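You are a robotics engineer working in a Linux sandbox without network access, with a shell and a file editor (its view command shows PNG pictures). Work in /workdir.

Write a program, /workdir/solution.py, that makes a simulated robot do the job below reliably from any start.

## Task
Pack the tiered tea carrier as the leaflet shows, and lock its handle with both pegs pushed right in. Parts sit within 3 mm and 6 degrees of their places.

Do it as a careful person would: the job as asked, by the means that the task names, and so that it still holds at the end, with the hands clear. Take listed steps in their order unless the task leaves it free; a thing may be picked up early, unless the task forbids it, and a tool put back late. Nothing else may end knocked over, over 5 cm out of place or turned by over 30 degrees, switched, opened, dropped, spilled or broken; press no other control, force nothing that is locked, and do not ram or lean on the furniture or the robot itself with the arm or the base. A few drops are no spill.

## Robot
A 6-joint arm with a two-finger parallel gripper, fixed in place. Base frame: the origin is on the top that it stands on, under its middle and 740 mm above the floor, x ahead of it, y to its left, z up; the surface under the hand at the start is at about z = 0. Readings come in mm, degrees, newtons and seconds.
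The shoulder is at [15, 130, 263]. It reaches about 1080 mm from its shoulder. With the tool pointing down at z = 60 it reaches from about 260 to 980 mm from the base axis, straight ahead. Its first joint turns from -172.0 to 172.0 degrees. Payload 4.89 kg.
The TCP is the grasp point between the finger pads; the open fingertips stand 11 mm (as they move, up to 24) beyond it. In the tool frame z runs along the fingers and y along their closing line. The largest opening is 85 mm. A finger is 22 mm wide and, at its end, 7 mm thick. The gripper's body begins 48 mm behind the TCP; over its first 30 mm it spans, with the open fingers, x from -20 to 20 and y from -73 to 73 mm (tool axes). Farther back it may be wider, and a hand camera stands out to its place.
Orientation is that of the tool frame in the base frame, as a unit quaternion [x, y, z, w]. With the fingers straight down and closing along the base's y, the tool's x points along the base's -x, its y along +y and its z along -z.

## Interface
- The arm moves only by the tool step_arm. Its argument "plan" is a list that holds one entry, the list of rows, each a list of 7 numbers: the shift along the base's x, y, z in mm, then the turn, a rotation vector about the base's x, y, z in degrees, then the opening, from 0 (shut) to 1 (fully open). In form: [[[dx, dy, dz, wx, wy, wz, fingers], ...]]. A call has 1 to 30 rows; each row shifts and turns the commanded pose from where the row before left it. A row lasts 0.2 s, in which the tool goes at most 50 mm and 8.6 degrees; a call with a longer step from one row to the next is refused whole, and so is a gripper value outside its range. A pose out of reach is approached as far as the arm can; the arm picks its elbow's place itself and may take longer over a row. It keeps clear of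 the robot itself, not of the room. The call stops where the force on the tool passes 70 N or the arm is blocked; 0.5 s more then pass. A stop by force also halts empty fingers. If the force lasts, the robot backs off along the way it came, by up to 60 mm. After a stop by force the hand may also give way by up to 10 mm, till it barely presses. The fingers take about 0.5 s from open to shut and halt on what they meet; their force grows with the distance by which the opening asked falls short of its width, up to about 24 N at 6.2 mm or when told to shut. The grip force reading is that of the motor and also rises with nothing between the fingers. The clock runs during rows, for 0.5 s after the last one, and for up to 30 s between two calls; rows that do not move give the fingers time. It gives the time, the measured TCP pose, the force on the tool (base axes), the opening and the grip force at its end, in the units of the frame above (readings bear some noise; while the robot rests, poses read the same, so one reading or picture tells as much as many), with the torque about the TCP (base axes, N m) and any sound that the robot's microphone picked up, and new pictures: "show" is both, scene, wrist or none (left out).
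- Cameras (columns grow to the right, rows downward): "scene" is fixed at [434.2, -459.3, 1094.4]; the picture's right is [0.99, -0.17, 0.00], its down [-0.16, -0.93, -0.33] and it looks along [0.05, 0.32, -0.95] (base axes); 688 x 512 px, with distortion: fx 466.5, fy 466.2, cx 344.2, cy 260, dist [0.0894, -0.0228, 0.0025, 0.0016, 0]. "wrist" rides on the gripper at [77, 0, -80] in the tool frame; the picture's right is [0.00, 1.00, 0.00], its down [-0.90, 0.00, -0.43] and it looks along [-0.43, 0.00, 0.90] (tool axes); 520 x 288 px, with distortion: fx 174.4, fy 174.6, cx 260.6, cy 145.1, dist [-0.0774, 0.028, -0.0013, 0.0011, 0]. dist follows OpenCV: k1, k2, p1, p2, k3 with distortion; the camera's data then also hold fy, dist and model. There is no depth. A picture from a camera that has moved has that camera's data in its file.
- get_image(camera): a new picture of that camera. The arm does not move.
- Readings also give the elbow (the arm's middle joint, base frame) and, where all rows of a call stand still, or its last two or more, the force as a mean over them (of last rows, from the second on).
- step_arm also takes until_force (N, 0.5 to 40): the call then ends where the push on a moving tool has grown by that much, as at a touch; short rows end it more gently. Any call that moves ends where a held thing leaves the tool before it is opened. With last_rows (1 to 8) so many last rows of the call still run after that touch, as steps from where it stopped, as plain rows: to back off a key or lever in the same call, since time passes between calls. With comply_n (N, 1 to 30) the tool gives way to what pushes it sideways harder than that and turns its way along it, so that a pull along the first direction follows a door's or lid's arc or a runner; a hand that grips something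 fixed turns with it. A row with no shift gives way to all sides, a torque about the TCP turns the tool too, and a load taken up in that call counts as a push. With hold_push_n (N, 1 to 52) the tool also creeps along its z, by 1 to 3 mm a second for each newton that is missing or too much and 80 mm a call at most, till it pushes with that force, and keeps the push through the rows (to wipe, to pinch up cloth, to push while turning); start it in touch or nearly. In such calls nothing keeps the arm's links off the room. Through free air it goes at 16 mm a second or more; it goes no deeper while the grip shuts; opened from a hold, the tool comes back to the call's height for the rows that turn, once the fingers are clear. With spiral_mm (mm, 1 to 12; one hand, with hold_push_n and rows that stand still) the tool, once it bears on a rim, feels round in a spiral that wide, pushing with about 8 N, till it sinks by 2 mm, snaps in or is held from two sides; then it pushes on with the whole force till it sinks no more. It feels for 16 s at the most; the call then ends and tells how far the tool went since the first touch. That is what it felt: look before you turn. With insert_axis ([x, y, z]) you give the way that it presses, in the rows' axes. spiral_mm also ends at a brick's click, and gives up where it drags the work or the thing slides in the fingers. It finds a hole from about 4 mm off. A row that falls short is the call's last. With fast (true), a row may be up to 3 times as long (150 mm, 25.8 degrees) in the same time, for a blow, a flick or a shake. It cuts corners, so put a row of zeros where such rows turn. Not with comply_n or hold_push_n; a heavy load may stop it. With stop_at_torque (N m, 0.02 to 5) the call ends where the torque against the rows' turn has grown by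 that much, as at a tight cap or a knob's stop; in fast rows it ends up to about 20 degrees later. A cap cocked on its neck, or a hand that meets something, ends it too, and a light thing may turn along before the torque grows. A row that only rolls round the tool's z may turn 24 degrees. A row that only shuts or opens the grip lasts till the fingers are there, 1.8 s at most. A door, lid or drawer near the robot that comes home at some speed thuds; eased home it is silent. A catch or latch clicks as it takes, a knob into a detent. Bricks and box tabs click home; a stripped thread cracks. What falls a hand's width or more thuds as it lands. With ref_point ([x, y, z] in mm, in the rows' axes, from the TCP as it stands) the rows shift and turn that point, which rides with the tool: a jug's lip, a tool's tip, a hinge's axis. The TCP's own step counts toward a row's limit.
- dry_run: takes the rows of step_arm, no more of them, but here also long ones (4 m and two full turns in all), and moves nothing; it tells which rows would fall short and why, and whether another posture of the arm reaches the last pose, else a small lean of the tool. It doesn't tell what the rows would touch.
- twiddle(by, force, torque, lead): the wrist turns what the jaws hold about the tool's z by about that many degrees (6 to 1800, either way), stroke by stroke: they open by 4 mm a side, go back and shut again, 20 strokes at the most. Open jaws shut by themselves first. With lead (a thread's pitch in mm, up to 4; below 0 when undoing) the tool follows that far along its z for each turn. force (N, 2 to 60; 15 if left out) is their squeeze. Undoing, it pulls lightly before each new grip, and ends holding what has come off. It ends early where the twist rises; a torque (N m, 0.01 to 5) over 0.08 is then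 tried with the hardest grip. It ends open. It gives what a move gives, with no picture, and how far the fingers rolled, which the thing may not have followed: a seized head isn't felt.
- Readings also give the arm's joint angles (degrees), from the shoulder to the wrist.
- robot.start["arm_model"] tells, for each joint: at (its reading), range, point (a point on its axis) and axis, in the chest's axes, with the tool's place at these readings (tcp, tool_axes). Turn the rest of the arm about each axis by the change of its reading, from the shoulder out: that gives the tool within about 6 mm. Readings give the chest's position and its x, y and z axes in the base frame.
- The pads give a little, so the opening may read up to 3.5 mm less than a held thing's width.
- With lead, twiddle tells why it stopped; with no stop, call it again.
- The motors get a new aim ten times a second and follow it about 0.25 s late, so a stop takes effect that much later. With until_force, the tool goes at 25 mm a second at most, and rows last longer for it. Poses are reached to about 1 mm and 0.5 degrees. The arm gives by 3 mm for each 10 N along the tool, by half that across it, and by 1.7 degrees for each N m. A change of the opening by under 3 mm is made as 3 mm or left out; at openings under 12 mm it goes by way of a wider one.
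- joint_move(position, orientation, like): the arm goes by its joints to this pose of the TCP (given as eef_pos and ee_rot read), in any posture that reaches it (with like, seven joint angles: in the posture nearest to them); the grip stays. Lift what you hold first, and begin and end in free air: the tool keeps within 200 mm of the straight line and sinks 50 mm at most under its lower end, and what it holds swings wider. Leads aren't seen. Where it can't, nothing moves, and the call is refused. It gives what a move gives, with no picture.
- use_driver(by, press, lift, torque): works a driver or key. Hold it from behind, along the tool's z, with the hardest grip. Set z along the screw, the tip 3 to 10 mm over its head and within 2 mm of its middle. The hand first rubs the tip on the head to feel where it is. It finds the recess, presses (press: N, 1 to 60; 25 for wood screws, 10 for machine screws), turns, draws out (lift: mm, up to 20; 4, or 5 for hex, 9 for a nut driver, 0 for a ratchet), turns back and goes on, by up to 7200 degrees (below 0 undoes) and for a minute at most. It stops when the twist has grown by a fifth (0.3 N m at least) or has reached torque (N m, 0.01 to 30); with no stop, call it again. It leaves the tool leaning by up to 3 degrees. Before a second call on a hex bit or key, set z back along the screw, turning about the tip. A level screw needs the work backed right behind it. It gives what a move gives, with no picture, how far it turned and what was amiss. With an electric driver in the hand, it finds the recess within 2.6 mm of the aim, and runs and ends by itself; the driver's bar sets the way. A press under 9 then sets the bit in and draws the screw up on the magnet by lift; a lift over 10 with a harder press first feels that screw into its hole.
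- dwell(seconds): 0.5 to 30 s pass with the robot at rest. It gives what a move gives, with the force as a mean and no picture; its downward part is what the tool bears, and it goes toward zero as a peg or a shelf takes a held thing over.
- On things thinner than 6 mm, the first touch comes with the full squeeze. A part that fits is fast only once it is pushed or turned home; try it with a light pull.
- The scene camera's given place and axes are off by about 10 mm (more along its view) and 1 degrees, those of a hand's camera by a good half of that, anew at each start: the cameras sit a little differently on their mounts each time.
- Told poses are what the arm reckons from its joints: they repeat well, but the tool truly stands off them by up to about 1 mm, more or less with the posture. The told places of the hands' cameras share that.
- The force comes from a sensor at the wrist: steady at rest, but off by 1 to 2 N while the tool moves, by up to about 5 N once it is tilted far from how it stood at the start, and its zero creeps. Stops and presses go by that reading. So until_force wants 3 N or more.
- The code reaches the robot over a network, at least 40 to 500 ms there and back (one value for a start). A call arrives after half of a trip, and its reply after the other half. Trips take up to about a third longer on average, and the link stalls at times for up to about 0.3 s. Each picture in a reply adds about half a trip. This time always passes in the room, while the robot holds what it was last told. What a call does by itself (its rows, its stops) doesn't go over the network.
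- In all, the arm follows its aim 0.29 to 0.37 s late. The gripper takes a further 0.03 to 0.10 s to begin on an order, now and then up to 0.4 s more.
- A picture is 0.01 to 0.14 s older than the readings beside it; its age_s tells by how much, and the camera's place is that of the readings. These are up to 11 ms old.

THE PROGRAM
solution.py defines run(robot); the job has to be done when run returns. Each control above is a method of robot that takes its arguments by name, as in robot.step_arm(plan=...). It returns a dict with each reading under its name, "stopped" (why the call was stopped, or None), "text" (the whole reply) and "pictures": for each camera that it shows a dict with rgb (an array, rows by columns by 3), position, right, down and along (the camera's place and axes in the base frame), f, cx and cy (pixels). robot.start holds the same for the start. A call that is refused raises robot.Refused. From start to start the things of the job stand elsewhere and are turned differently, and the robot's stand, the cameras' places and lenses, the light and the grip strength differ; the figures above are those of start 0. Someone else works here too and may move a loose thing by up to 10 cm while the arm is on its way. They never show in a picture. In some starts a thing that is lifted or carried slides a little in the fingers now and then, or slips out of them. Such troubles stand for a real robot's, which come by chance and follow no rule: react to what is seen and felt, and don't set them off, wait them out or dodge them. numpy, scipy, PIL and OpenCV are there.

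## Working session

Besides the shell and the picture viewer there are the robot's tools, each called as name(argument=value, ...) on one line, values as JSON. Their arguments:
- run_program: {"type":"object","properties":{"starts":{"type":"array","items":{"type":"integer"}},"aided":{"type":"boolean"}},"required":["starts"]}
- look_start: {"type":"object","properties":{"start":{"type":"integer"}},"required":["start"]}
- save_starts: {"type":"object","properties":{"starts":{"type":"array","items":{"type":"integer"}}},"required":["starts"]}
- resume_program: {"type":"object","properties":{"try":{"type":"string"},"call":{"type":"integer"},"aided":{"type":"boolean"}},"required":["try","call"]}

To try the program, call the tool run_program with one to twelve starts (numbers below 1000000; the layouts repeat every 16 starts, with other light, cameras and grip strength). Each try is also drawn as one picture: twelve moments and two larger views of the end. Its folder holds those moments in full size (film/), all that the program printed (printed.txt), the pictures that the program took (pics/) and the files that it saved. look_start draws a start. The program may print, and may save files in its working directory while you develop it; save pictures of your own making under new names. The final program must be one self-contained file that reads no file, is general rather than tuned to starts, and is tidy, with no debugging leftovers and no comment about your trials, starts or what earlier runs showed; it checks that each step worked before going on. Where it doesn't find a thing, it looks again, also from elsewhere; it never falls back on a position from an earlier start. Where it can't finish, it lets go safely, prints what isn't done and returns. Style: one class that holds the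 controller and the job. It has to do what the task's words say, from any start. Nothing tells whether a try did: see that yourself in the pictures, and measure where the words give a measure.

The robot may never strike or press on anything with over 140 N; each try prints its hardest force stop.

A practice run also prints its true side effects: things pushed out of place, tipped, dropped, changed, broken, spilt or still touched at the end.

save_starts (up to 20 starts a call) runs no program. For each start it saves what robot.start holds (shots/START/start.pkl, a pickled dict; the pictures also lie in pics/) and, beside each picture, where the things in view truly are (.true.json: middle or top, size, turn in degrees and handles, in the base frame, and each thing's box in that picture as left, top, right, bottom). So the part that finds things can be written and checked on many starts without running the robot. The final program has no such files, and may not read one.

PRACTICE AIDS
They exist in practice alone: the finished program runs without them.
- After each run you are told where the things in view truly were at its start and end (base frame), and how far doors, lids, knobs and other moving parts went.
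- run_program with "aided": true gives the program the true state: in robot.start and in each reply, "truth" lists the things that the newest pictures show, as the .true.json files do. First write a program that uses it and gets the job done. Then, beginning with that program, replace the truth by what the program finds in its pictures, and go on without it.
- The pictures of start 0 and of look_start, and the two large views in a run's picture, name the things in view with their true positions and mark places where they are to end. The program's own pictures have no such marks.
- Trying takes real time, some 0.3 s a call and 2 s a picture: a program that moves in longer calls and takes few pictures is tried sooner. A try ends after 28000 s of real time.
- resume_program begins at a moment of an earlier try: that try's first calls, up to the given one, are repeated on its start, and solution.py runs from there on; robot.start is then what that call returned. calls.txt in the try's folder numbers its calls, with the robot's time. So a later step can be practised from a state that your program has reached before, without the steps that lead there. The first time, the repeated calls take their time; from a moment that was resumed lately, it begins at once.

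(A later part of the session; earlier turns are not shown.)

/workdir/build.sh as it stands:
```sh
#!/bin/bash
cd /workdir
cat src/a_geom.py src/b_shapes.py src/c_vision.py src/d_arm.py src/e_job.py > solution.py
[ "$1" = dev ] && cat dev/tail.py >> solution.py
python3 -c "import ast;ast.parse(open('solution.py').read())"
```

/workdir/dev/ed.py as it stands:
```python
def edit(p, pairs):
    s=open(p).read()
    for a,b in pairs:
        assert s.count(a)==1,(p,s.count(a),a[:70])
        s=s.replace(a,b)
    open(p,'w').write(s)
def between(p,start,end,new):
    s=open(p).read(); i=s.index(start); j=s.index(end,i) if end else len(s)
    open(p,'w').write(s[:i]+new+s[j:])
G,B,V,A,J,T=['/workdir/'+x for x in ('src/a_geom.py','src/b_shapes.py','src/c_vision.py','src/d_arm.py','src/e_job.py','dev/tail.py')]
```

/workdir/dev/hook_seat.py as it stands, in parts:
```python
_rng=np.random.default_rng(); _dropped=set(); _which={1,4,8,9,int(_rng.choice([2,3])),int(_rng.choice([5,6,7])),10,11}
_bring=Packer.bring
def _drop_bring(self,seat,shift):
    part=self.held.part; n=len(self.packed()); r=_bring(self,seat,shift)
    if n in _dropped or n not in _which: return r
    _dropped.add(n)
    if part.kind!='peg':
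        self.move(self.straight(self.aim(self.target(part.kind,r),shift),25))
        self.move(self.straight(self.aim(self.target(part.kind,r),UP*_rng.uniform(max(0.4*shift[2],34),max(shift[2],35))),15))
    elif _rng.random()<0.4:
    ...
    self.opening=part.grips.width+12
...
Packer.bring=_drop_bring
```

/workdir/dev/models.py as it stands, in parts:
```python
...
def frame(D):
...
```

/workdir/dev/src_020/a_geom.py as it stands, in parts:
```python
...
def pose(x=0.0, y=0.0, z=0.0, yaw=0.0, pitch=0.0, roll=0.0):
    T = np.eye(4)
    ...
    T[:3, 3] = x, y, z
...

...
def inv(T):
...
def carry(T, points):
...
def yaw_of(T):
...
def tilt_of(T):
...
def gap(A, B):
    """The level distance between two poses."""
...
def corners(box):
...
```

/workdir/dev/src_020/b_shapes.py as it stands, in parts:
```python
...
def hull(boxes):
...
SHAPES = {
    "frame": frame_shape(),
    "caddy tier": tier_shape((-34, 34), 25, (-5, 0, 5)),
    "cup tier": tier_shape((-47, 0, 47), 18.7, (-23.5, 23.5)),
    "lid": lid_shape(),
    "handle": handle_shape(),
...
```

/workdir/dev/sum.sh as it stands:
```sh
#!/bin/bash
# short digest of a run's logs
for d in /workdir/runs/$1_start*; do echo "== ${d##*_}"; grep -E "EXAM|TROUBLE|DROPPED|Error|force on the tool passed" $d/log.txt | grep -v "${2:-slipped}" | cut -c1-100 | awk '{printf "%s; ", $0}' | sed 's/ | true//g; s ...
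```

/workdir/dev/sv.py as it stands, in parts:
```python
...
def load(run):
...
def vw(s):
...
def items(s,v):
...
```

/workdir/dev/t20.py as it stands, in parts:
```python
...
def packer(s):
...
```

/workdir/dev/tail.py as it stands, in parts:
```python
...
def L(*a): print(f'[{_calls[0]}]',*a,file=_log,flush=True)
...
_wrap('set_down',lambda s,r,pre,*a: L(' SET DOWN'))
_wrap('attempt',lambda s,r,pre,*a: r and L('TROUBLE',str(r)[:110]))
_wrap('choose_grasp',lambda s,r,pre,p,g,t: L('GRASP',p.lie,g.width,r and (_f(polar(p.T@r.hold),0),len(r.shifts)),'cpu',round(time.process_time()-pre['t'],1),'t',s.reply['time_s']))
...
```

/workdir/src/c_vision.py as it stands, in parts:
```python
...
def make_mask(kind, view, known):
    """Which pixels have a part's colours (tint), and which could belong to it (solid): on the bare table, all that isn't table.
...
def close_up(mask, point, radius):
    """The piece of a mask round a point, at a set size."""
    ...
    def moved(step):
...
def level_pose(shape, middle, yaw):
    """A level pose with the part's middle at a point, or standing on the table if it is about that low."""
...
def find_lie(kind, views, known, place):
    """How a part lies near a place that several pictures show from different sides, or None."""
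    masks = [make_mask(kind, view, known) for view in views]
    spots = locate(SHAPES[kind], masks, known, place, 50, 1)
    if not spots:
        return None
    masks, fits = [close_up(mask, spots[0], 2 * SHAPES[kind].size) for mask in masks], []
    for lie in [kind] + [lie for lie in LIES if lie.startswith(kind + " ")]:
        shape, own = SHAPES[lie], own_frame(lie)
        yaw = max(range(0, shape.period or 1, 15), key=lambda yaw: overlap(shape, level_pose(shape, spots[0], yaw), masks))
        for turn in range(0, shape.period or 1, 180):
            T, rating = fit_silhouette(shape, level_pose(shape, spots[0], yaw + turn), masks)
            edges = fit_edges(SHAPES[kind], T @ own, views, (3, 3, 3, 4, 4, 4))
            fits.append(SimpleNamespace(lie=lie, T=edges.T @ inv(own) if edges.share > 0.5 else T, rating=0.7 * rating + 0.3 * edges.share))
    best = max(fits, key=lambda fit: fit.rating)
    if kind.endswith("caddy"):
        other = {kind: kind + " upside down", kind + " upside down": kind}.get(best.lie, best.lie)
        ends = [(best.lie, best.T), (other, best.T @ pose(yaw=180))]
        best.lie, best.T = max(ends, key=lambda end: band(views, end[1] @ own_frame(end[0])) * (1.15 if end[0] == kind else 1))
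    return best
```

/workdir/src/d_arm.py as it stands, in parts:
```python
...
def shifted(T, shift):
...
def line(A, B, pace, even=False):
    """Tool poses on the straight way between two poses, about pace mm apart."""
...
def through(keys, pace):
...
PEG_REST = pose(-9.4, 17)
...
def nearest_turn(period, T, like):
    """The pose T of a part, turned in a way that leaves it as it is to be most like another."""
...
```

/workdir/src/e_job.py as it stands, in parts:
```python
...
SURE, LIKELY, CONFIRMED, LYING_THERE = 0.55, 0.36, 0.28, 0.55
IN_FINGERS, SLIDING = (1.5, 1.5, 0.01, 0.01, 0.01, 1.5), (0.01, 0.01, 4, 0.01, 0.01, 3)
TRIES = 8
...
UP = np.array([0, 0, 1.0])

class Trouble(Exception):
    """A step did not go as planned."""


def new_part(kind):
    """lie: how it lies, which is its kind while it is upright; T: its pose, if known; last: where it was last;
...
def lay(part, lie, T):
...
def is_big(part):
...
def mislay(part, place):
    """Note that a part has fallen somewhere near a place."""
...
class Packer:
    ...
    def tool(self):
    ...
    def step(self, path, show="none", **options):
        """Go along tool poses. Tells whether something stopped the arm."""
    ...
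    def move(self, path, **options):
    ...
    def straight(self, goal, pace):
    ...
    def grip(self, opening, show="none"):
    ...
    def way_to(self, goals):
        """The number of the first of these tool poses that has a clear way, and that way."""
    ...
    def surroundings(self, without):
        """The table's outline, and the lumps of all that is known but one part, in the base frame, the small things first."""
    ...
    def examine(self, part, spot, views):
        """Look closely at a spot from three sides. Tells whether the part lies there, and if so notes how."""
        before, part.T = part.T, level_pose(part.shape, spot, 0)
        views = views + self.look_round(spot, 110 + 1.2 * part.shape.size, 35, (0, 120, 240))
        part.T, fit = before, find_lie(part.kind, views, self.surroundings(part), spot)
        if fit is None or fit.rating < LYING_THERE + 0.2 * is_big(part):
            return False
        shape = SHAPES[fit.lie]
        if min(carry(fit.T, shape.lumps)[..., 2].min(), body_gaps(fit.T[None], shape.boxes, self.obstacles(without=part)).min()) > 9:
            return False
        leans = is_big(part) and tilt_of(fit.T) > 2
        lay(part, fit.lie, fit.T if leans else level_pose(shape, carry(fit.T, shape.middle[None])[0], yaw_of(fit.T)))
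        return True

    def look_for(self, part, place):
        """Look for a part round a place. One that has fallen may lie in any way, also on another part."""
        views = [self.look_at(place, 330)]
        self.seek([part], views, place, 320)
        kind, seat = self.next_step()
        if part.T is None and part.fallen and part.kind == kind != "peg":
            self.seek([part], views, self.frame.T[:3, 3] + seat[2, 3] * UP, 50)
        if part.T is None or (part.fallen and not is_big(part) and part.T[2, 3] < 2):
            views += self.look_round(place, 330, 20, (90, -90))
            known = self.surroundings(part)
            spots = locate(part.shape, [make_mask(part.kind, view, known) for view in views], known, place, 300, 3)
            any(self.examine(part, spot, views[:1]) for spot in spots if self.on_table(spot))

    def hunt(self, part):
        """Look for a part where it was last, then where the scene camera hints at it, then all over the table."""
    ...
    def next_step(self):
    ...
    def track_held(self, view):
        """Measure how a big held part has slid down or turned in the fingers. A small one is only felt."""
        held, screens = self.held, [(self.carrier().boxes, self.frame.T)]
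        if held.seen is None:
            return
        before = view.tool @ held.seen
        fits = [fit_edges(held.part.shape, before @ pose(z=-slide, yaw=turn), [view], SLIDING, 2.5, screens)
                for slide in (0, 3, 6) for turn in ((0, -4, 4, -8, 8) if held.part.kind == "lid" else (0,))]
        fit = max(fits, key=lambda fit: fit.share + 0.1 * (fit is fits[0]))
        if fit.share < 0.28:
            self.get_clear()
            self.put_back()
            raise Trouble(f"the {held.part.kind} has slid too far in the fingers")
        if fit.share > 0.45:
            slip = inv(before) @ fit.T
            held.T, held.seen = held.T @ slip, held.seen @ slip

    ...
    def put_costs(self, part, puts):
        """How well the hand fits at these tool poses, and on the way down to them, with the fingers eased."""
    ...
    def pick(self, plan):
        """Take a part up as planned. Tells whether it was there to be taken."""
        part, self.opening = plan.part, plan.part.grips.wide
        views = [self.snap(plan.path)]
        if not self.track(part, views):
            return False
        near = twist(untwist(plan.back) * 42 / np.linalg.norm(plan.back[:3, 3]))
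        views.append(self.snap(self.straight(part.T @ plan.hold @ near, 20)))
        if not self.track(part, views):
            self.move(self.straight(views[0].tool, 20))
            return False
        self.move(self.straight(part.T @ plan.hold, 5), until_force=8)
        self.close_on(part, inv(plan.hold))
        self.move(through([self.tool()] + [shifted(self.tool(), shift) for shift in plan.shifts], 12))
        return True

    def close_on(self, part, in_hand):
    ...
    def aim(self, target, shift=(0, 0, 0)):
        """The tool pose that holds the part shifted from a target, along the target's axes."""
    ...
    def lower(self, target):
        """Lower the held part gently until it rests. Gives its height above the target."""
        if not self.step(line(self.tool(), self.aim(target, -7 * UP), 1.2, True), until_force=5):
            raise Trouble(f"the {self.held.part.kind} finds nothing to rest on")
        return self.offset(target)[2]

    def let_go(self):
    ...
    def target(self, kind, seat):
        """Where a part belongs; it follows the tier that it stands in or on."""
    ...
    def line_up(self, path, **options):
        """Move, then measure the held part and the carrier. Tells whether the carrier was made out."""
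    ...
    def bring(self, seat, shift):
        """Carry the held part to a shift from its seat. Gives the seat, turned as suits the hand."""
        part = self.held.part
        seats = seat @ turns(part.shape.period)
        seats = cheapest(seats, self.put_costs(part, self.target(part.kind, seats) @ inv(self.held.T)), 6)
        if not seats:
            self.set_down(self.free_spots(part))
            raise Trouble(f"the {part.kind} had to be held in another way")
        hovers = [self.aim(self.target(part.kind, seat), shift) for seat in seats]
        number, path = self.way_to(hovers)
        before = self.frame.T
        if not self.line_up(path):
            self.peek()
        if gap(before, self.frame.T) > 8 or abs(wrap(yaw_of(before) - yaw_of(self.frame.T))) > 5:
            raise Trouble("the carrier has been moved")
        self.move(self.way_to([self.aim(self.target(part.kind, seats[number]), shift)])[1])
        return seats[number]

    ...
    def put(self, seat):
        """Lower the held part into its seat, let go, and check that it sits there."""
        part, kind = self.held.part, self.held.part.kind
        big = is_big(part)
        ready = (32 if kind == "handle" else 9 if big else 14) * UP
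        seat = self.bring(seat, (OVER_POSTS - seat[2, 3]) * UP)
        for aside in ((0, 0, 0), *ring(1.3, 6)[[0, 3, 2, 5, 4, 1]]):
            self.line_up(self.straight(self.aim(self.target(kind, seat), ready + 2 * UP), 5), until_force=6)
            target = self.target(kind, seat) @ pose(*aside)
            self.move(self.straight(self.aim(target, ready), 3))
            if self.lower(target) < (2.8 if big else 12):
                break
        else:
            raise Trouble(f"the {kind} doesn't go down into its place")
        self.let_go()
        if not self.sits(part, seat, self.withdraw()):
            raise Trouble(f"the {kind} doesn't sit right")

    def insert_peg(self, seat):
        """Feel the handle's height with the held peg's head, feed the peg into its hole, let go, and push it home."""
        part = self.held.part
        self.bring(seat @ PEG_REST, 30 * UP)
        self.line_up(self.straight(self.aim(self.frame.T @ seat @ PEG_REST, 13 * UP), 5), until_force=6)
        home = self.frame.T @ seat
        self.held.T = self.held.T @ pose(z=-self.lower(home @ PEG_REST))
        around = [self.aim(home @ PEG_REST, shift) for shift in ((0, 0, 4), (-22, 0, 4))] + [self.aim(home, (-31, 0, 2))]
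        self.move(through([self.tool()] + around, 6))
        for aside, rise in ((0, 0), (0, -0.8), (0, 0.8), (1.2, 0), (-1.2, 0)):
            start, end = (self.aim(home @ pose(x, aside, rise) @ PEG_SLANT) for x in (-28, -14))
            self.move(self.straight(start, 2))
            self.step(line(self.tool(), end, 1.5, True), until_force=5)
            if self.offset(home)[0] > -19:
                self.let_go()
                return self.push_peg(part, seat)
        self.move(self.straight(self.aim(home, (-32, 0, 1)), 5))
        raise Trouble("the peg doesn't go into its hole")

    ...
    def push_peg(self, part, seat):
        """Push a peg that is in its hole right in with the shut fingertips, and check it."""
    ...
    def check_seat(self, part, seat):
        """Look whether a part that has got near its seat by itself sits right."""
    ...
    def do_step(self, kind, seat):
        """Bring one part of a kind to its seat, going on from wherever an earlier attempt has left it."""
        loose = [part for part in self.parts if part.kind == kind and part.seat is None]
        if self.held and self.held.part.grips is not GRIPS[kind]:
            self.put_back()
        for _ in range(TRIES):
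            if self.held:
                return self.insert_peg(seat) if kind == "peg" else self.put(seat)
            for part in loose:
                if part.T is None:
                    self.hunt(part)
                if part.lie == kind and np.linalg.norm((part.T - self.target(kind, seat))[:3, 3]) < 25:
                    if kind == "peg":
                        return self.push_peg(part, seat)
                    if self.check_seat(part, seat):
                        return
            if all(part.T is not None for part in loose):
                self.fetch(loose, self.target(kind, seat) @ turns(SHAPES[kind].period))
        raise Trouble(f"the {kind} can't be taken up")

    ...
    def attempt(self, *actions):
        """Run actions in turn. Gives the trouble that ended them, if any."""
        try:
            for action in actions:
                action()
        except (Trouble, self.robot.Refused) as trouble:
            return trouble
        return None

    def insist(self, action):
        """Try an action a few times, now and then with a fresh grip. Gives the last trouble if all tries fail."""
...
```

View /workdir/v/a.png

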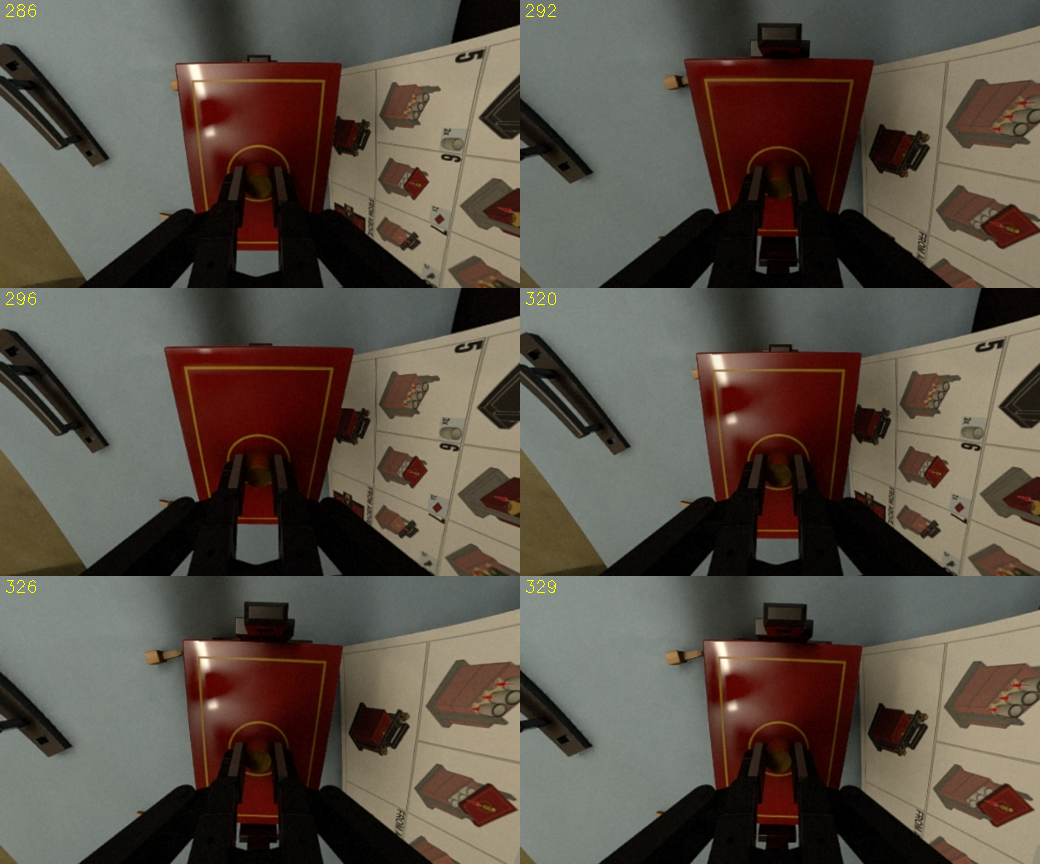

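```bash
cd /workdir && grep -c "nothing to rest" runs/021*/log.txt | grep -v ":0"; cd dev && export OMP_NUM_THREADS=1 OPENBLAS_NUM_THREADS=1 && cat > t42.py <<'E'
from t20 import *
NAME={'caddy tier':'caddy tier','cup tier':'cup tier','carrier lid':'lid','carrier handle':'handle'}
res={}
for d in sorted(glob.glob(f'/workdir/runs/{sys.argv[1]}_start*')):
    S=pickle.load(open(d+'/snaps.pkl','rb')); done=set(); prev=None
    for s in S:
        if not s.get('held') or s['held'][3] is None: continue
        k=s['held'][0]; r=s['reply']; v=vw(s); F=s['parts'][0][1]; P=v.tool@s['held'][1]; Q=v.tool@s['held'][3]
        if k in done or gap(F,P)>5 or P[2,3]>180: continue
        done.add(k)
        tp=[t for t in r['truth'] if NAME.get(t['name'])==k]; tf=[t for t in r['truth'] if 'frame' in t['name']]
        tf=tf or [t for q in S[::-1] if q['call']<s['call'] for t in q['reply'].get('truth',[]) if 'frame' in t['name']]
        if not tp: continue
        R=F[:2,:2].T; sg=np.sign((R@v.tool[:2,0])[0])
        e=lambda a,b: sg*(R@(np.array(a)[:2]-b[:2,3]))[0]
        res.setdefault(k,[]).append([e(tp[0]['centre'],P),e(tp[0]['centre'],Q),e(tf[0]['centre'],F),sg*(R@(np.array(tp[0]['centre'])-tf[0]['centre'])[:2])[0]])
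    del S
np.set_printoptions(precision=1,suppress=True,linewidth=150)
for k,r in res.items(): print(k,'rows: true-T, true-seen, frame true-model, part-frame'); print(np.array(r).T)
E
timeout 560 python3 t42.py 021
```

```text
runs/021_start40/log.txt:1
runs/021_start41/log.txt:2
caddy tier rows: true-T, true-seen, frame true-model, part-frame
[[ 0.5  0.3  0.5  0.1  0.2 -0.2  0.1  0.4  0.1 -0.5 -0.2  0.5]
 [ 0.6  0.4  0.3  0.3  0.3 -0.3  0.4  0.4  0.1 -0.1 -0.2  0.4]
 [ 0.2  0.7  0.2 -0.6  0.1 -0.6  0.  -0.2 -0.3 -0.5 -0.3 -0.1]
 [-0.  -0.9  0.6  0.7  0.8 -0.   1.   0.9 -0.  -0.2 -0.   1. ]]
cup tier rows: true-T, true-seen, frame true-model, part-frame
[[ 1.3 -0.5  0.   0.9  0.2 -0.4 -0.1  1.   0.8 -0.2  0.5  0.2]
 [ 0.6 -1.1  0.1  0.7  0.5 -0.3 -0.3  0.8  0.5 -0.2  0.4 -0.1]
 [ 1.   0.5  0.5  0.3  0.1  0.6 -0.1 -0.2  0.3 -0.7  0.1 -0.6]
 [ 0.7 -1.4 -0.6 -0.   0.8 -0.8  1.1  0.9 -0.   1.4  0.1  0.8]]
lid rows: true-T, true-seen, frame true-model, part-frame
[[ 0.3  0.2  0.7  0.7 -0.5 -0.5  0.3  0.3 -0.3 -0.9 -0.3 -0.4]
 [ 0.1 -0.1  0.5  0.5 -0.  -0.5  0.8  0.5 -0.  -0.7 -0.3 -0.5]
 [-0.9 -0.   0.2  0.8  0.  -0.2 -0.3  1.2 -0.2 -0.9  0.2 -0.8]
 [ 1.4 -0.   0.2 -0.1 -0.6 -0.8  1.  -0.9 -1.4  0.4 -0.1  0.9]]
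handle rows: true-T, true-seen, frame true-model, part-frame
[[ 0.8  1.8  0.   0.4  0.4 -0.4 -0.7  0.4  1.3 -0.6  0.4 -0.3]
 [ 0.5  2.2  0.1  0.5  0.6  0.2 -0.7  0.2  1.  -0.9  0.4 -0.2]
 [-0.7 -0.1 -0.2 -0.4 -0.1 -0.5  0.1  1.   0.1 -0.9  0.1 -0.7]
 [ 0.7  2.2  0.   0.7  0.  -0.   0.   0.  -0.1 -0.2 -0.1  0.1]]
```

```bash
cd /workdir && grep -B3 -A3 "nothing to rest" runs/021_start40/log.txt | cut -c1-120; python3 - <<'E'
exec(open('/workdir/dev/ed.py').read())
edit(J,[
("(0.01, 0.01, 4, 0.01, 0.01, 3)","(0.5, 0.5, 4, 0.01, 0.01, 3)"),
('''            slip = inv(before) @ fit.T
            held.T, held.seen''','''            moved = inv(before) @ fit.T
            slip = pose(z=moved[2, 3], yaw=yaw_of(moved))
            held.T, held.seen'''),
('''        """Lower the held part gently until it rests. Gives its height above the target."""
        if not self.step(line(self.tool(), self.aim(target, -7 * UP), 1.2, True), until_force=5):
            raise Trouble(f"the {self.held.part.kind} finds nothing to rest on")
        return''','''        """Lower the held part gently until it rests, or has been pushed up a little in a weak grip. Gives its height above the target."""
        self.step(line(self.tool(), self.aim(target, -7 * UP), 1.2, True), until_force=5)
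        return'''),
("self.put_costs(part, self.target(part.kind, seats) @ inv(self.held.T)), 6)","self.put_costs(part, self.frame.T @ seats @ inv(self.held.T)), 6)"),
('''        hovers = [self.aim(self.target(part.kind, seat), shift) for seat in seats]
        number, path = self.way_to(hovers)
''','''        number, path = self.way_to([self.aim(self.frame.T @ seat, shift) for seat in seats])
'''),
("self.move(self.way_to([self.aim(self.target(part.kind, seats[number]), shift)])[1])","self.move(self.way_to([self.aim(self.frame.T @ seats[number], shift)])[1])"),
("self.line_up(self.straight(self.aim(self.target(kind, seat), ready + 2 * UP), 5), until_force=6)","self.line_up(self.straight(self.aim(self.frame.T @ seat, ready + 2 * UP), 5), until_force=6)"),
('''        self.held.T = self.held.T @ pose(z=-self.lower(home @ PEG_REST))
''','''        self.held.T = self.held.T @ pose(z=-self.lower(home @ PEG_REST))
        if not self.reply["stopped"]:
            raise Trouble("the handle can't be felt with the peg")
'''),
])
E
```

```text
[101]  closed 38.9
[104]  carrier (0.0 -0.1 -0.0)(0.0 0.0 -0.0) True 0.95/176
[107]  carrier (0.2 0.3 0.2)(0.0 0.0 -0.0) True 0.92/150
[109] TROUBLE the cup finds nothing to rest on
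[113]  carrier (-0.1 -0.0 -0.2)(0.0 0.0 0.0) True 0.97/177
[116]  carrier (0.2 0.0 0.3)(0.0 0.0 0.0) True 0.92/162
[118]  at (-0.5 -0.2 -5.8) F (-0.3 0.7 0.2) stop
```

```bash
cd /workdir && python3 - <<'E'
exec(open('/workdir/dev/ed.py').read())
edit(J,[
('''class Trouble(Exception):
    """A step did not go as planned."""


''',''),
('''        """Run actions in turn. Gives the trouble that ended them, if any."""''','''        """Run actions in turn. Gives the trouble that ended them, if any: a failed check, a refused call or a useless picture."""'''),
("except (Trouble, self.robot.Refused) as trouble:","except (RuntimeError, self.robot.Refused, ValueError) as trouble:"),
])
s=open(J).read().replace("raise Trouble(","raise RuntimeError("); assert "Trouble" not in s; open(J,'w').write(s)
edit(T,[("r and L('TROUBLE',str(r)[:110]))","r and L('TROUBLE',str(r)[:110],*(['ValueError']+traceback.format_tb(r.__traceback__)[-2:] if isinstance(r,ValueError) else [])))")])
E
grep -l Trouble dev/hook_*.py; cp dev/hook_seat.py dev/hook.py; ./build.sh dev
```

```text
dev/hook_dropdata.py
```

run_program(starts=[49,50,52,54,56,57], aided=true)

```text
start 49: the program ran to its end; ended at 1047 s after 397 calls; force stops 0; side effects: none; picture: runs/022_start49/film.png
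truly, at the start (base frame, mm): carrier frame middle [527.0, 391.0, 84.0], turned 30.0 degrees; caddy tier middle [240.0, 387.0, 26.0], turned 86.0 degrees; green tea caddy middle [-42.0, 260.0, 17.0], turned 18.0 degrees; yellow tea caddy middle [30.0, 341.0, 17.0], turned -4.0 degrees; cup tier middle [157.0, 185.0, 26.0], turned -25.0 degrees; tasting cup middle [773.0, 336.0, 17.0], turned -111.0 degrees; tasting cup middle [925.0, 361.0, 17.0], turned -128.0 degrees; tasting cup middle [825.0, 417.0, 17.0], turned 147.0 degrees; carrier lid middle [689.0, 97.0, 16.0], turned -67.0 degrees; carrier handle middle [420.0, 154.0, 26.0], turned -149.0 degrees; locking peg middle [704.0, 324.0, 10.0], turned -111.0 degrees; locking peg middle [710.0, 247.0, 10.0], turned -104.0 degrees
truly, at the end (base frame, mm): carrier frame middle [527.0, 392.0, 84.0], turned 30.0 degrees; caddy tier middle [527.0, 392.0, 39.0], turned 30.0 degrees; cup tier middle [528.0, 392.0, 85.0], turned 30.0 degrees; carrier lid middle [528.0, 392.0, 121.0], turned -150.0 degrees; carrier handle middle [527.0, 392.0, 165.0], turned -150.0 degrees; locking peg middle [604.0, 436.0, 161.0], turned 30.0 degrees; tea carrier leaflet middle [716.0, 623.0, 133.0], turned 4.0 degrees

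start 50: the program ran to its end; ended at 1302 s after 510 calls; force stops 0; side effects: none; picture: runs/022_start50/film.png
truly, at the start (base frame, mm): carrier frame middle [526.0, -50.0, 84.0], turned 37.0 degrees; caddy tier middle [454.0, 126.0, 26.0], turned -149.0 degrees; green tea caddy middle [168.0, 248.0, 17.0], turned 143.0 degrees; yellow tea caddy middle [416.0, 263.0, 17.0], turned -148.0 degrees; cup tier middle [234.0, -16.0, 26.0], turned -41.0 degrees; tasting cup middle [624.0, -353.0, 17.0], turned 40.0 degrees; tasting cup middle [749.0, -435.0, 17.0], turned 125.0 degrees; tasting cup middle [804.0, -327.0, 17.0], turned 40.0 degrees; carrier lid middle [755.0, -155.0, 16.0], turned -118.0 degrees; carrier handle middle [460.0, -197.0, 26.0], turned -50.0 degrees; locking peg middle [583.0, -157.0, 10.0], turned 28.0 degrees; locking peg middle [644.0, -276.0, 10.0], turned -114.0 degrees
truly, at the end (base frame, mm): carrier frame middle [526.0, -50.0, 84.0], turned 37.0 degrees; caddy tier middle [526.0, -50.0, 39.0], turned 37.0 degrees; cup tier middle [526.0, -49.0, 85.0], turned -143.0 degrees; carrier lid middle [526.0, -49.0, 121.0], turned -143.0 degrees; carrier handle middle [527.0, -50.0, 165.0], turned -143.0 degrees; locking peg middle [597.0, 3.0, 161.0], turned 37.0 degrees; locking peg middle [456.0, -103.0, 161.0], turned -143.0 degrees; tea carrier leaflet middle [909.0, -5.0, 133.0], turned -45.0 degrees

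start 52: the program ran to its end; ended at 1155 s after 462 calls; force stops 0; side effects: tc high is still touched; picture: runs/022_start52/film.png
truly, at the start (base frame, mm): carrier frame middle [543.0, 62.0, 84.0], turned 145.0 degrees; caddy tier middle [351.0, 172.0, 26.0], turned -109.0 degrees; green tea caddy middle [231.0, 262.0, 17.0], turned -46.0 degrees; yellow tea caddy middle [196.0, 378.0, 17.0], turned -78.0 degrees; cup tier middle [248.0, -25.0, 26.0], turned -29.0 degrees; tasting cup middle [639.0, -411.0, 17.0], turned -139.0 degrees; tasting cup middle [766.0, -393.0, 17.0], turned -90.0 degrees; tasting cup middle [824.0, -341.0, 17.0], turned 43.0 degrees; carrier lid middle [685.0, -106.0, 16.0], turned 85.0 degrees; carrier handle middle [389.0, -279.0, 26.0], turned 127.0 degrees; locking peg middle [554.0, -251.0, 10.0], turned 178.0 degrees; locking peg middle [617.0, -335.0, 10.0], turned -8.0 degrees
truly, at the end (base frame, mm): carrier frame middle [467.0, -35.0, 317.0], turned 143.0 degrees; caddy tier middle [479.0, -44.0, 274.0], turned 143.0 degrees; green tea caddy middle [504.0, -62.0, 284.0], turned 57.0 degrees; yellow tea caddy middle [453.0, -24.0, 261.0], turned -60.0 degrees; cup tier middle [457.0, -23.0, 356.0], turned -37.0 degrees; tasting cup middle [639.0, -411.0, 17.0], turned -139.0 degrees; tasting cup middle [766.0, -393.0, 17.0], turned -90.0 degrees; tasting cup middle [824.0, -341.0, 17.0], turned 43.0 degrees; carrier lid middle [685.0, -106.0, 16.0], turned 85.0 degrees; carrier handle middle [389.0, -279.0, 26.0], turned 127.0 degrees; locking peg middle [554.0, -251.0, 10.0], turned 178.0 degrees; locking peg middle [617.0, -335.0, 10.0], turned -8.0 degrees
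Not done, because there is no room for the cup tier. Still to be packed: cup tier, cup, cup, cup, lid, handle, peg, peg.

start 54: the program ran to its end; ended at 1187 s after 490 calls; force stops 0; side effects: none; picture: runs/022_start54/film.png
truly, at the start (base frame, mm): carrier frame middle [473.0, 367.0, 84.0], turned 83.0 degrees; caddy tier middle [244.0, 446.0, 26.0], turned -174.0 degrees; green tea caddy middle [124.0, 200.0, 17.0], turned 142.0 degrees; yellow tea caddy middle [67.0, 375.0, 17.0], turned -99.0 degrees; cup tier middle [279.0, 215.0, 26.0], turned -14.0 degrees; tasting cup middle [894.0, 280.0, 17.0], turned 61.0 degrees; tasting cup middle [949.0, 419.0, 17.0], turned 121.0 degrees; tasting cup middle [704.0, 191.0, 17.0], turned -18.0 degrees; carrier lid middle [736.0, 363.0, 16.0], turned -156.0 degrees; carrier handle middle [568.0, 154.0, 26.0], turned 137.0 degrees; locking peg middle [596.0, 396.0, 10.0], turned -76.0 degrees; locking peg middle [786.0, 241.0, 10.0], turned -86.0 degrees
truly, at the end (base frame, mm): carrier frame middle [474.0, 368.0, 84.0], turned 83.0 degrees; caddy tier middle [473.0, 368.0, 39.0], turned -97.0 degrees; cup tier middle [473.0, 368.0, 85.0], turned -97.0 degrees; carrier lid middle [473.0, 368.0, 121.0], turned 83.0 degrees; carrier handle middle [474.0, 368.0, 165.0], turned 83.0 degrees; locking peg middle [484.0, 456.0, 161.0], turned 83.0 degrees; locking peg middle [464.0, 280.0, 161.0], turned -97.0 degrees; tea carrier leaflet middle [805.0, 638.0, 133.0], turned -5.0 degrees

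start 56: the program ran to its end; ended at 1258 s after 524 calls; force stops 0; side effects: none; picture: runs/022_start56/film.png
truly, at the start (base frame, mm): carrier frame middle [497.0, 329.0, 84.0], turned -140.0 degrees; caddy tier middle [210.0, 520.0, 26.0], turned -119.0 degrees; green tea caddy middle [60.0, 343.0, 17.0], turned -7.0 degrees; yellow tea caddy middle [61.0, 465.0, 17.0], turned -73.0 degrees; cup tier middle [229.0, 228.0, 26.0], turned -23.0 degrees; tasting cup middle [812.0, 147.0, 17.0], turned -125.0 degrees; tasting cup middle [880.0, 295.0, 17.0], turned 162.0 degrees; tasting cup middle [563.0, 69.0, 17.0], turned -153.0 degrees; carrier lid middle [718.0, 331.0, 16.0], turned -93.0 degrees; carrier handle middle [391.0, 74.0, 26.0], turned 12.0 degrees; locking peg middle [624.0, 192.0, 10.0], turned -174.0 degrees; locking peg middle [736.0, 133.0, 10.0], turned -61.0 degrees; tea carrier leaflet middle [629.0, 627.0, 133.0], turned -3.0 degrees
truly, at the end (base frame, mm): carrier frame middle [498.0, 329.0, 84.0], turned -140.0 degrees; caddy tier middle [499.0, 329.0, 39.0], turned -140.0 degrees; cup tier middle [499.0, 329.0, 85.0], turned 40.0 degrees; carrier lid middle [499.0, 329.0, 121.0], turned 40.0 degrees; carrier handle middle [498.0, 330.0, 165.0], turned 40.0 degrees; locking peg middle [582.0, 379.0, 161.0], turned 40.0 degrees; locking peg middle [430.0, 272.0, 161.0], turned -140.0 degrees; tea carrier leaflet middle [629.0, 627.0, 133.0], turned -3.0 degrees
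Not done, because the peg isn't in its hole. Still to be packed: peg.

start 57: the program ran to its end; ended at 1525 s after 550 calls; force stops 0; side effects: none; picture: runs/022_start57/film.png
truly, at the start (base frame, mm): carrier frame middle [701.0, -173.0, 84.0], turned -54.0 degrees; caddy tier middle [566.0, 44.0, 26.0], turned -12.0 degrees; green tea caddy middle [289.0, 133.0, 17.0], turned -165.0 degrees; yellow tea caddy middle [422.0, 186.0, 17.0], turned 63.0 degrees; cup tier middle [249.0, -52.0, 26.0], turned -27.0 degrees; tasting cup middle [500.0, -305.0, 17.0], turned 56.0 degrees; tasting cup middle [913.0, -482.0, 17.0], turned 102.0 degrees; tasting cup middle [548.0, -468.0, 17.0], turned 17.0 degrees; carrier lid middle [828.0, -355.0, 16.0], turned -124.0 degrees; carrier handle middle [376.0, -377.0, 26.0], turned 151.0 degrees; locking peg middle [550.0, -189.0, 10.0], turned -132.0 degrees; locking peg middle [653.0, -470.0, 10.0], turned 22.0 degrees
truly, at the end (base frame, mm): carrier frame middle [701.0, -173.0, 84.0], turned -54.0 degrees; caddy tier middle [701.0, -172.0, 39.0], turned -54.0 degrees; cup tier middle [701.0, -172.0, 85.0], turned 126.0 degrees; carrier lid middle [701.0, -172.0, 121.0], turned -55.0 degrees; carrier handle middle [701.0, -173.0, 165.0], turned 126.0 degrees; locking peg middle [657.0, -84.0, 161.0], turned 126.0 degrees; locking peg middle [753.0, -244.0, 161.0], turned -54.0 degrees; tea carrier leaflet middle [950.0, -112.0, 133.0], turned -43.0 degrees
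Not done, because the peg isn't in its hole. Still to be packed: peg.
```

```bash
cd /workdir && dev/sum.sh 022 slipped 1000; tail -8 runs/022_start49/log.txt | cut -c1-100; grep -n -A42 "DROPPED cup tier" runs/022_start52/log.txt | cut -c1-130
```

```text
== start49
[38] D caddy tier (0 -0 121); [77] D yellow caddy (34 1 164); [100] D cup tier (-0 0 119); [152] D cup (47 0 157); [175] D lid (1 0 148); [194] D handle (-0 1 182); [215] D peg (-132 0 155); [232] peg on end r0.82 t 90 z 22 ; [286] peg r0.80 t 0 z 10 ; [297] D peg (110 -18 180); [312] peg on its right side r0.77 t 90 z 8 ; [341] peg on end r0.72 t 90 z 22 ; [369] peg r0.81 t 0 z 10 ; 

== start50
[41] D caddy tier (1 0 104); [80] D yellow caddy (34 0 142); [101] D cup tier (-1 -0 131); [121] D cup (0 1 188); [175] D lid (0 1 173); [200] D handle (0 -0 182); [220] D peg (-110 17 181); [234] peg upside down r0.82 t 180 z 10 ; [287] peg upside down r0.79 t 180 z 10 ; [317] peg on end r0.79 t 90 z 22 ; [346] peg on end r0.76 t 90 z 22 ; [376] peg r0.77 t 0 z 10 ; [391] D peg (132 0 155); [406] peg on end r0.66 t 90 z 22 ; [407] !re is no way to hold the peg; [424] peg on end r0.55 t 90 z 22 err (2 0 -0); [454] peg on end r0.70 t 90 z 22 ; [483] peg r0.74 t 0 z 10 ; 

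== start52
[53] D caddy tier (-0 1 117); [90] D yellow caddy (34 1 184); [109] D cup tier (-1 0 171); [125] cup tier 4 none (824 23 0) ([544.0, 67.0, 112.0], 27); [137] cup tier 4 none (523 103 181) ([544.0, 67.0, 112.0], 27); [181] cup tier 4 none (771 32 20) ([544.0, 67.0, 112.0], 27); [203] cup tier r0.18 t 27 z 112 err (443 -160 -86); [203] ! cup tier can't be found; [238] cup tier 4 none (491 31 100) ([544.0, 67.0, 112.0], 27); [275] cup tier r0.16 t 27 z 112 err (418 -156 -86); [275] ! cup tier can't be found; [310] cup tier 4 none (491 31 100) ([544.0, 67.0, 112.0], 27); [347] cup tier r0.19 t 27 z 112 err (443 -161 -84); [347] ! cup tier can't be found; [413] cup tier 4 none (951 -169 0) ([544.0, 67.0, 112.0], 27); [413] ! cup tier can't be found; [429] cup tier r0.81 t 27 z 112 err (0 -0 -2); [444] !re is no room for the cup tier; [447] !re is no room for the cup tier; [454] !re is no room for the cup tier; [455] !re is no room for the cup tier; [456] !re is no room for the cup tier; [45

== start54
[41] D caddy tier (-1 0 140); [61] D green caddy (-34 0 179); [99] D cup tier (-1 1 142); [136] D cup (-47 2 124); [176] D lid (0 1 144); [197] D handle (1 1 185); [218] D peg (-133 -0 155); [233] peg on its right side r0.80 t 90 z 8 ; [288] peg on its right side r0.73 t 90 z 8 ; [317] peg on end r0.68 t 90 z 22 ; [345] peg r0.82 t 0 z 10 ; [358] D peg (111 -17 181); [373] peg on its left side r0.81 t 90 z 8 ; [402] peg on its left side r0.81 t 90 z 8 ; [432] peg on end r0.75 t 90 z 22 ; [461] peg r0.81 t 0 z 10 ; 

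== start56
[42] D caddy tier (0 -0 156); [73] green caddy r0.93 t 0 z 17 ; [86] D green caddy (-34 -0 141); [125] D cup tier (0 0 150); [144] D cup (0 -2 167); [198] D lid (1 -1 151); [228] D handle (0 -0 182); [249] D peg (-131 -1 155); [264] peg upside down r0.74 t 180 z 10 ; [320] peg upside down r0.63 t 180 z 10 err (0 -1 2); [349] peg on end r0.77 t 90 z 22 ; [378] peg r0.73 t 0 z 10 ; [390] D peg (110 -17 181); [404] peg r0.80 t 0 z 161 ; [408] ! peg isn't in its hole; [423] peg r0.80 t 0 z 161 ; [427] ! peg isn't in its hole; [442] peg r0.84 t 0 z 161 ; [446] ! peg isn't in its hole; [461] peg r0.83 t 0 z 161 ; [465] ! peg isn't in its hole; [480] peg r0.81 t 0 z 161 ; [484] ! peg isn't in its hole; [499] peg r0.83 t 0 z 161 ; [503] ! peg isn't in its hole; [518] peg r0.83 t 0 z 161 ; [522] ! peg isn't in its hole; 

== start57
[29] ! arm was stopped (stopped in row 6: the force on the tool changed by as much as was ; [48] D caddy tier (0 -1 142); [70] D green caddy (-33 0 147); [110] D cup tier (1 -0 116); [148] D cup (-46 -0 159); [189] D lid (-1 -1 187); [210] D handle (-0 -0 187); [227] D peg (-110 18 181); [241] peg on its right side r0.72 t 90 z 8 err (-1 -2 1); [266] peg r0.73 t 0 z 10 ; [320] peg on its right side r0.73 t 90 z 8 err (0 -2 0); [349] peg on end r0.73 t 90 z 22 ; [376] peg on end r0.77 t 90 z 22 ; [406] peg r0.74 t 0 z 10 ; [418] D peg (109 -17 181); [435] peg r0.82 t 0 z 161 ; [440] ! peg isn't in its hole; [454] peg r0.82 t 0 z 161 ; [458] ! peg isn't in its hole; [472] peg r0.81 t 0 z 161 ; [476] ! peg isn't in its hole; [490] peg r0.83 t 0 z 161 ; [494] ! peg isn't in its hole; [508] peg r0.83 t 0 z 161 ; [512] ! peg isn't in its hole; [526] peg r0.83 t 0 z 161 ; [530] ! peg isn't in its hole; [544] peg r0.82 t 0 z 161 ; [548] ! peg isn't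 in its hole; 

[381]  carrier (-0.1 0.2 0.0)(-0.0 0.0 -0.2) True 0.60/120
[382]  at (-0.1 -0.4 0.2) F (-0.4 -0.4 0.6) stop
[385]  at (-14.2 0.5 1.1) F (0.2 0.7 -0.3) 
[388]  carrier (-0.2 -0.5 -0.0)(-0.0 -0.0 0.2) True 0.71/173
[388]  PEG 14.1
[395]  carrier (-0.1 0.3 -0.0)(-0.0 0.0 -0.0) True 0.74/162
[395]  PEG -0.4
[397] real 1193 cpu 90
52:[109] DROPPED cup tier (-1 0 171)
53-[109] TROUBLE the cup tier slipped out of the fingers
54-[113]  track cup tier False False False
55-[125]  EXAM cup tier 4 none (824 23 0) ([544.0, 67.0, 112.0], 27)
56-[137]  EXAM cup tier 4 none (523 103 181) ([544.0, 67.0, 112.0], 27)
57-[181]  EXAM cup tier 4 none (771 32 20) ([544.0, 67.0, 112.0], 27)
58-[203]  EXAM cup tier 4 r0.18 tilt 0 z 1 | true tilt 27 z 112 err (443 -160 -86)
59-[203] TROUBLE the cup tier can't be found
60-[207]  track cup True (-2.5 0.1 0.0) 0.65
61-[207]  track cup True (-2.0 0.6 0.0) 0.82
62-[238]  EXAM cup tier 4 none (491 31 100) ([544.0, 67.0, 112.0], 27)
63-[275]  EXAM cup tier 4 r0.16 tilt 0 z 1 | true tilt 27 z 112 err (418 -156 -86)
64-[275] TROUBLE the cup tier can't be found
65-[279]  track cup True (0.5 -0.5 -0.0) 0.7
66-[279]  track cup True (0.0 -0.2 -0.0) 0.77
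67-[310]  EXAM cup tier 4 none (491 31 100) ([544.0, 67.0, 112.0], 27)
68-[347]  EXAM cup tier 4 r0.19 tilt 1 z 2 | true tilt 27 z 112 err (443 -161 -84)
69-[347] TROUBLE the cup tier can't be found
70-[351]  track cup True (-0.6 0.7 -0.0) 0.62
71-[351]  track cup True (-0.2 -0.1 -0.0) 0.84
72-[413]  EXAM cup tier 4 none (951 -169 0) ([544.0, 67.0, 112.0], 27)
73-[413] TROUBLE the cup tier can't be found
74-[417]  track cup True (0.0 0.0 -0.0) 0.73
75-[417]  track cup True (0.1 0.6 -0.0) 0.59
76-[429]  EXAM cup tier 4 r0.81 tilt 27 z 87 | true tilt 27 z 112 err (0 -0 -2)
77-[429] hunted cup tier (537 76 87 -31 27)
78-[430] GRASP cup tier 6 ('(11 529 134 149 -25 -10)', 1) cpu 0.4 t 1083.6
79-[431]  track cup tier True (0.7 -1.0 0.1) 0.62
80-[432]  track cup tier True (-0.1 0.2 -0.1) 0.54
81-[434]  closed 6.1 (-0.0 -0.0 0.1) 0.83/94
82-[437]  carrier (0.0 0.0 0.0)(0.0 -0.0 0.0) False 0.00/52
83-[439]  carrier (0.0 0.0 0.0)(0.0 -0.0 0.0) False 0.01/246
84-[441]  slid -0.3 0.8
85-[441]  carrier (0.0 0.0 0.0)(0.0 -0.0 0.0) False 0.02/241
86-[443]  carrier (0.0 0.0 0.0)(0.0 -0.0 0.0) False 0.04/156
87-[444] TROUBLE there is no room for the cup tier
88-[447] TROUBLE there is no room for the cup tier
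89-[449]  carrier (0.0 0.0 0.0)(0.0 -0.0 0.0) False 0.21/61
90-[454] TROUBLE there is no room for the cup tier
91-[455] TROUBLE there is no room for the cup tier
92-[456] TROUBLE there is no room for the cup tier
93-[457] TROUBLE there is no room for the cup tier
94-[458] TROUBLE there is no room for the cup tier
```

```bash
cd /workdir/dev && export OMP_NUM_THREADS=1 OPENBLAS_NUM_THREADS=1 && cat > t43.py <<'E'
from t20 import *
import vt
S=load('022_start52')
for s in S:
    if 425<=s['call']<=450: print(s['call'],s['reply']['eef_pos'],s['reply']['wrist_force'],s['reply']['torque'])
_loc=locate
for i,s in enumerate(S):
    if 'examine' in s:
        kind,n,place,t=s['examine']
        if np.linalg.norm(place[:2]-[543,62])>120: continue
        p=packer(s); p.leaflet=s['leaflet']; q=[q for q in p.parts if q.kind==kind][0]; views=[vw(x) for x in S[i-2:i+1]]
        for pl in (np.array([543,62,109.]),):
            locate=lambda *a: [pl]
            f=find_lie(kind,views,p.surroundings(q),pl); print(s['call'],place.round(),round(f.rating,2),round(tilt_of(f.T)),carry(f.T,SHAPES[kind].middle[None]).round())
E
python3 t43.py; python3 sv.py 022_start52 o 113 115 427 434
```

```text
425 [549.6, 103.0, 323.3] [0.4, -1.3, -1.7] [0.09, 0.16, -0.04]
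427 [453.5, 60.8, 307.9] [0.3, 1.7, 0.7] [-0.18, 0.05, -0.18]
429 [539.0, -38.1, 260.8] [0.9, 1.6, 0.0] [-0.18, 0.02, 0.09]
431 [601.7, 70.2, 210.0] [0.1, 0.1, -0.6] [-0.01, 0.04, 0.03]
432 [589.9, 86.2, 173.4] [-0.1, -0.8, -0.7] [0.13, -0.01, -0.01]
434 [578.8, 101.4, 136.0] [0.0, -0.2, -0.6] [0.12, 0.01, -0.04]
437 [572.2, 104.2, 235.5] [-0.2, 0.1, -9.3] [0.62, -0.11, -0.01]
437 [572.2, 104.2, 235.5] [-0.2, 0.1, -9.3] [0.62, -0.11, -0.01]
439 [541.1, -11.5, 254.7] [0.3, -0.1, -9.3] [0.66, -0.02, -0.01]
441 [456.3, 135.1, 255.8] [-0.1, -0.5, -9.4] [0.05, -0.54, -0.02]
443 [456.4, 72.9, 255.7] [0.0, -0.4, -9.0] [0.38, -0.49, 0.0]
449 [573.4, 103.3, 236.6] [0.1, 0.4, -8.8] [0.35, 0.05, -0.01]
449 [573.4, 103.3, 236.6] [0.1, 0.4, -8.8] [0.35, 0.05, -0.01]
137 [523. 103. 181.] 0.8 27 [[544.  67. 109.]]
238 [491.  31. 100.] 0.45 8 [[539.  95. 133.]]
310 [491.  31. 100.] 0.46 18 [[518.  67. 120.]]
429 [523.  83. 181.] 0.81 27 [[544.  67. 109.]]
```

View /workdir/v/a.png

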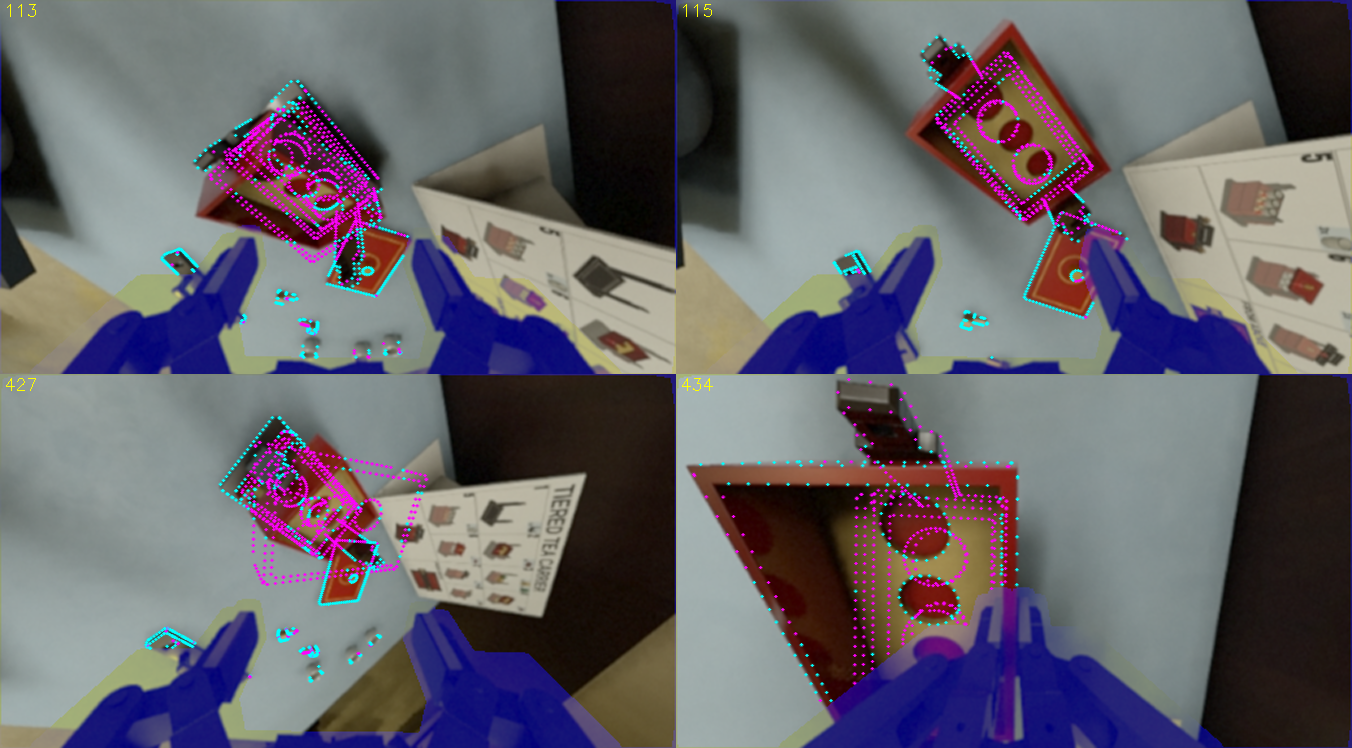

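```bash
cd /workdir && python3 - <<'E'
exec(open('/workdir/dev/ed.py').read())
edit(V,[
('''    spots = locate(SHAPES[kind], masks, known, place, 50, 1)
    if not spots:
        return None
    masks, fits = [close_up(mask, spots[0], 2''','''    spot = (locate(SHAPES[kind], masks, known, place, 50, 1) or [place])[0]
    masks, fits = [close_up(mask, spot, 2'''),
("level_pose(shape, spots[0], yaw), masks))","level_pose(shape, spot, yaw), masks))"),
("level_pose(shape, spots[0], yaw + turn)","level_pose(shape, spot, yaw + turn)"),
("from different sides, or None.","from different sides, with a rating of how well that fits them."),
])
edit(J,[
("if fit is None or fit.rating <","if fit.rating <"),
('''            spots = locate(part.shape, [make_mask(part.kind, view, known) for view in views], known, place, 300, 3)
''','''            spots = locate(part.shape, [make_mask(part.kind, view, known) for view in views], known, place, 300, 3)
            if part.fallen and is_big(part) and gap(pose(*place), self.frame.T) < 100:
                spots = [self.frame.T[:3, 3] + (seat[2, 3] + 25 + part.shape.middle[2]) * UP] * 2 + spots
'''),
('''        self.move(through([self.tool()] + [shifted(self.tool(), shift) for shift in plan.shifts], 12))
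        return True
''','''        if is_big(part) and gap(part.T, self.frame.T) < 25:
            self.straighten()
        else:
            self.move(through([self.tool()] + [shifted(self.tool(), shift) for shift in plan.shifts], 12))
        return True

    def straighten(self):
        """Lift a part that lies askew between the posts square to them, and check by its weight that it has come free."""
        part, start, force = self.held.part, self.tool(), self.reply["wrist_force"][2]
        height = carry(part.T, corners(hull(part.shape.boxes)[0])[::2])[:, 2].max() + 10
        self.move(self.straight(self.aim(nearest_turn(180, self.frame.T, part.T), height * UP), 3))
        if force - self.reply["wrist_force"][2] > 4.5:
            self.move(self.straight(start, 3))
            self.let_go()
            raise RuntimeError(f"the {part.kind} is wedged between the posts")
'''),
('''                if part.lie == kind and np.linalg.norm((part.T - self.target(kind, seat))[:3, 3]) < 25:
                    if kind == "peg":
                        return self.push_peg(part, seat)
                    if self.check_seat(part, seat):
                        return
''','''                off = inv(self.target(kind, seat)) @ part.T
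                if part.lie == kind and np.linalg.norm(off[:3, 3]) < 25:
                    if kind == "peg" and abs(off[1, 3]) < 5 and abs(yaw_of(off)) < 25:
                        return self.push_peg(part, seat)
                    if kind != "peg" and self.check_seat(part, seat):
                        return
'''),
])
E
cat > dev/hook_resume.py <<'E'
_RUN,_CALL,_KIND=open('/workdir/dev/resume.txt').read().strip().split(',')
def _pack(self):
    S=pickle.load(open(f'/workdir/runs/{_RUN}/snaps.pkl','rb')); s=[s for s in S if s['call']<=int(_CALL)][-1]; del S
    self.mount,self.table,self.outline,self.leaflet,self.room=s['mount'],s['table'],s['outline'],s['leaflet'],s['room']
    for q,(k,T,seat) in zip(self.parts,s['parts']): lay(q,k,T); q.seat=seat
    q=[q for q in self.parts if q.kind==_KIND and q.seat is None][0]; mislay(q,self.tool()[:3,3]); self.opening=self.reply['opening']
    self.attempt(self.get_clear,self.look_again)
    kind,seat=self.next_step(); t=self.insist(partial(self.do_step,kind,seat)); print('result',t); self.attempt(self.get_clear)
Packer.pack=_pack
E
cp dev/hook_resume.py dev/hook.py; echo "022_start52,109,cup tier" > dev/resume.txt; ./build.sh dev
```

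```text
(no output)
```

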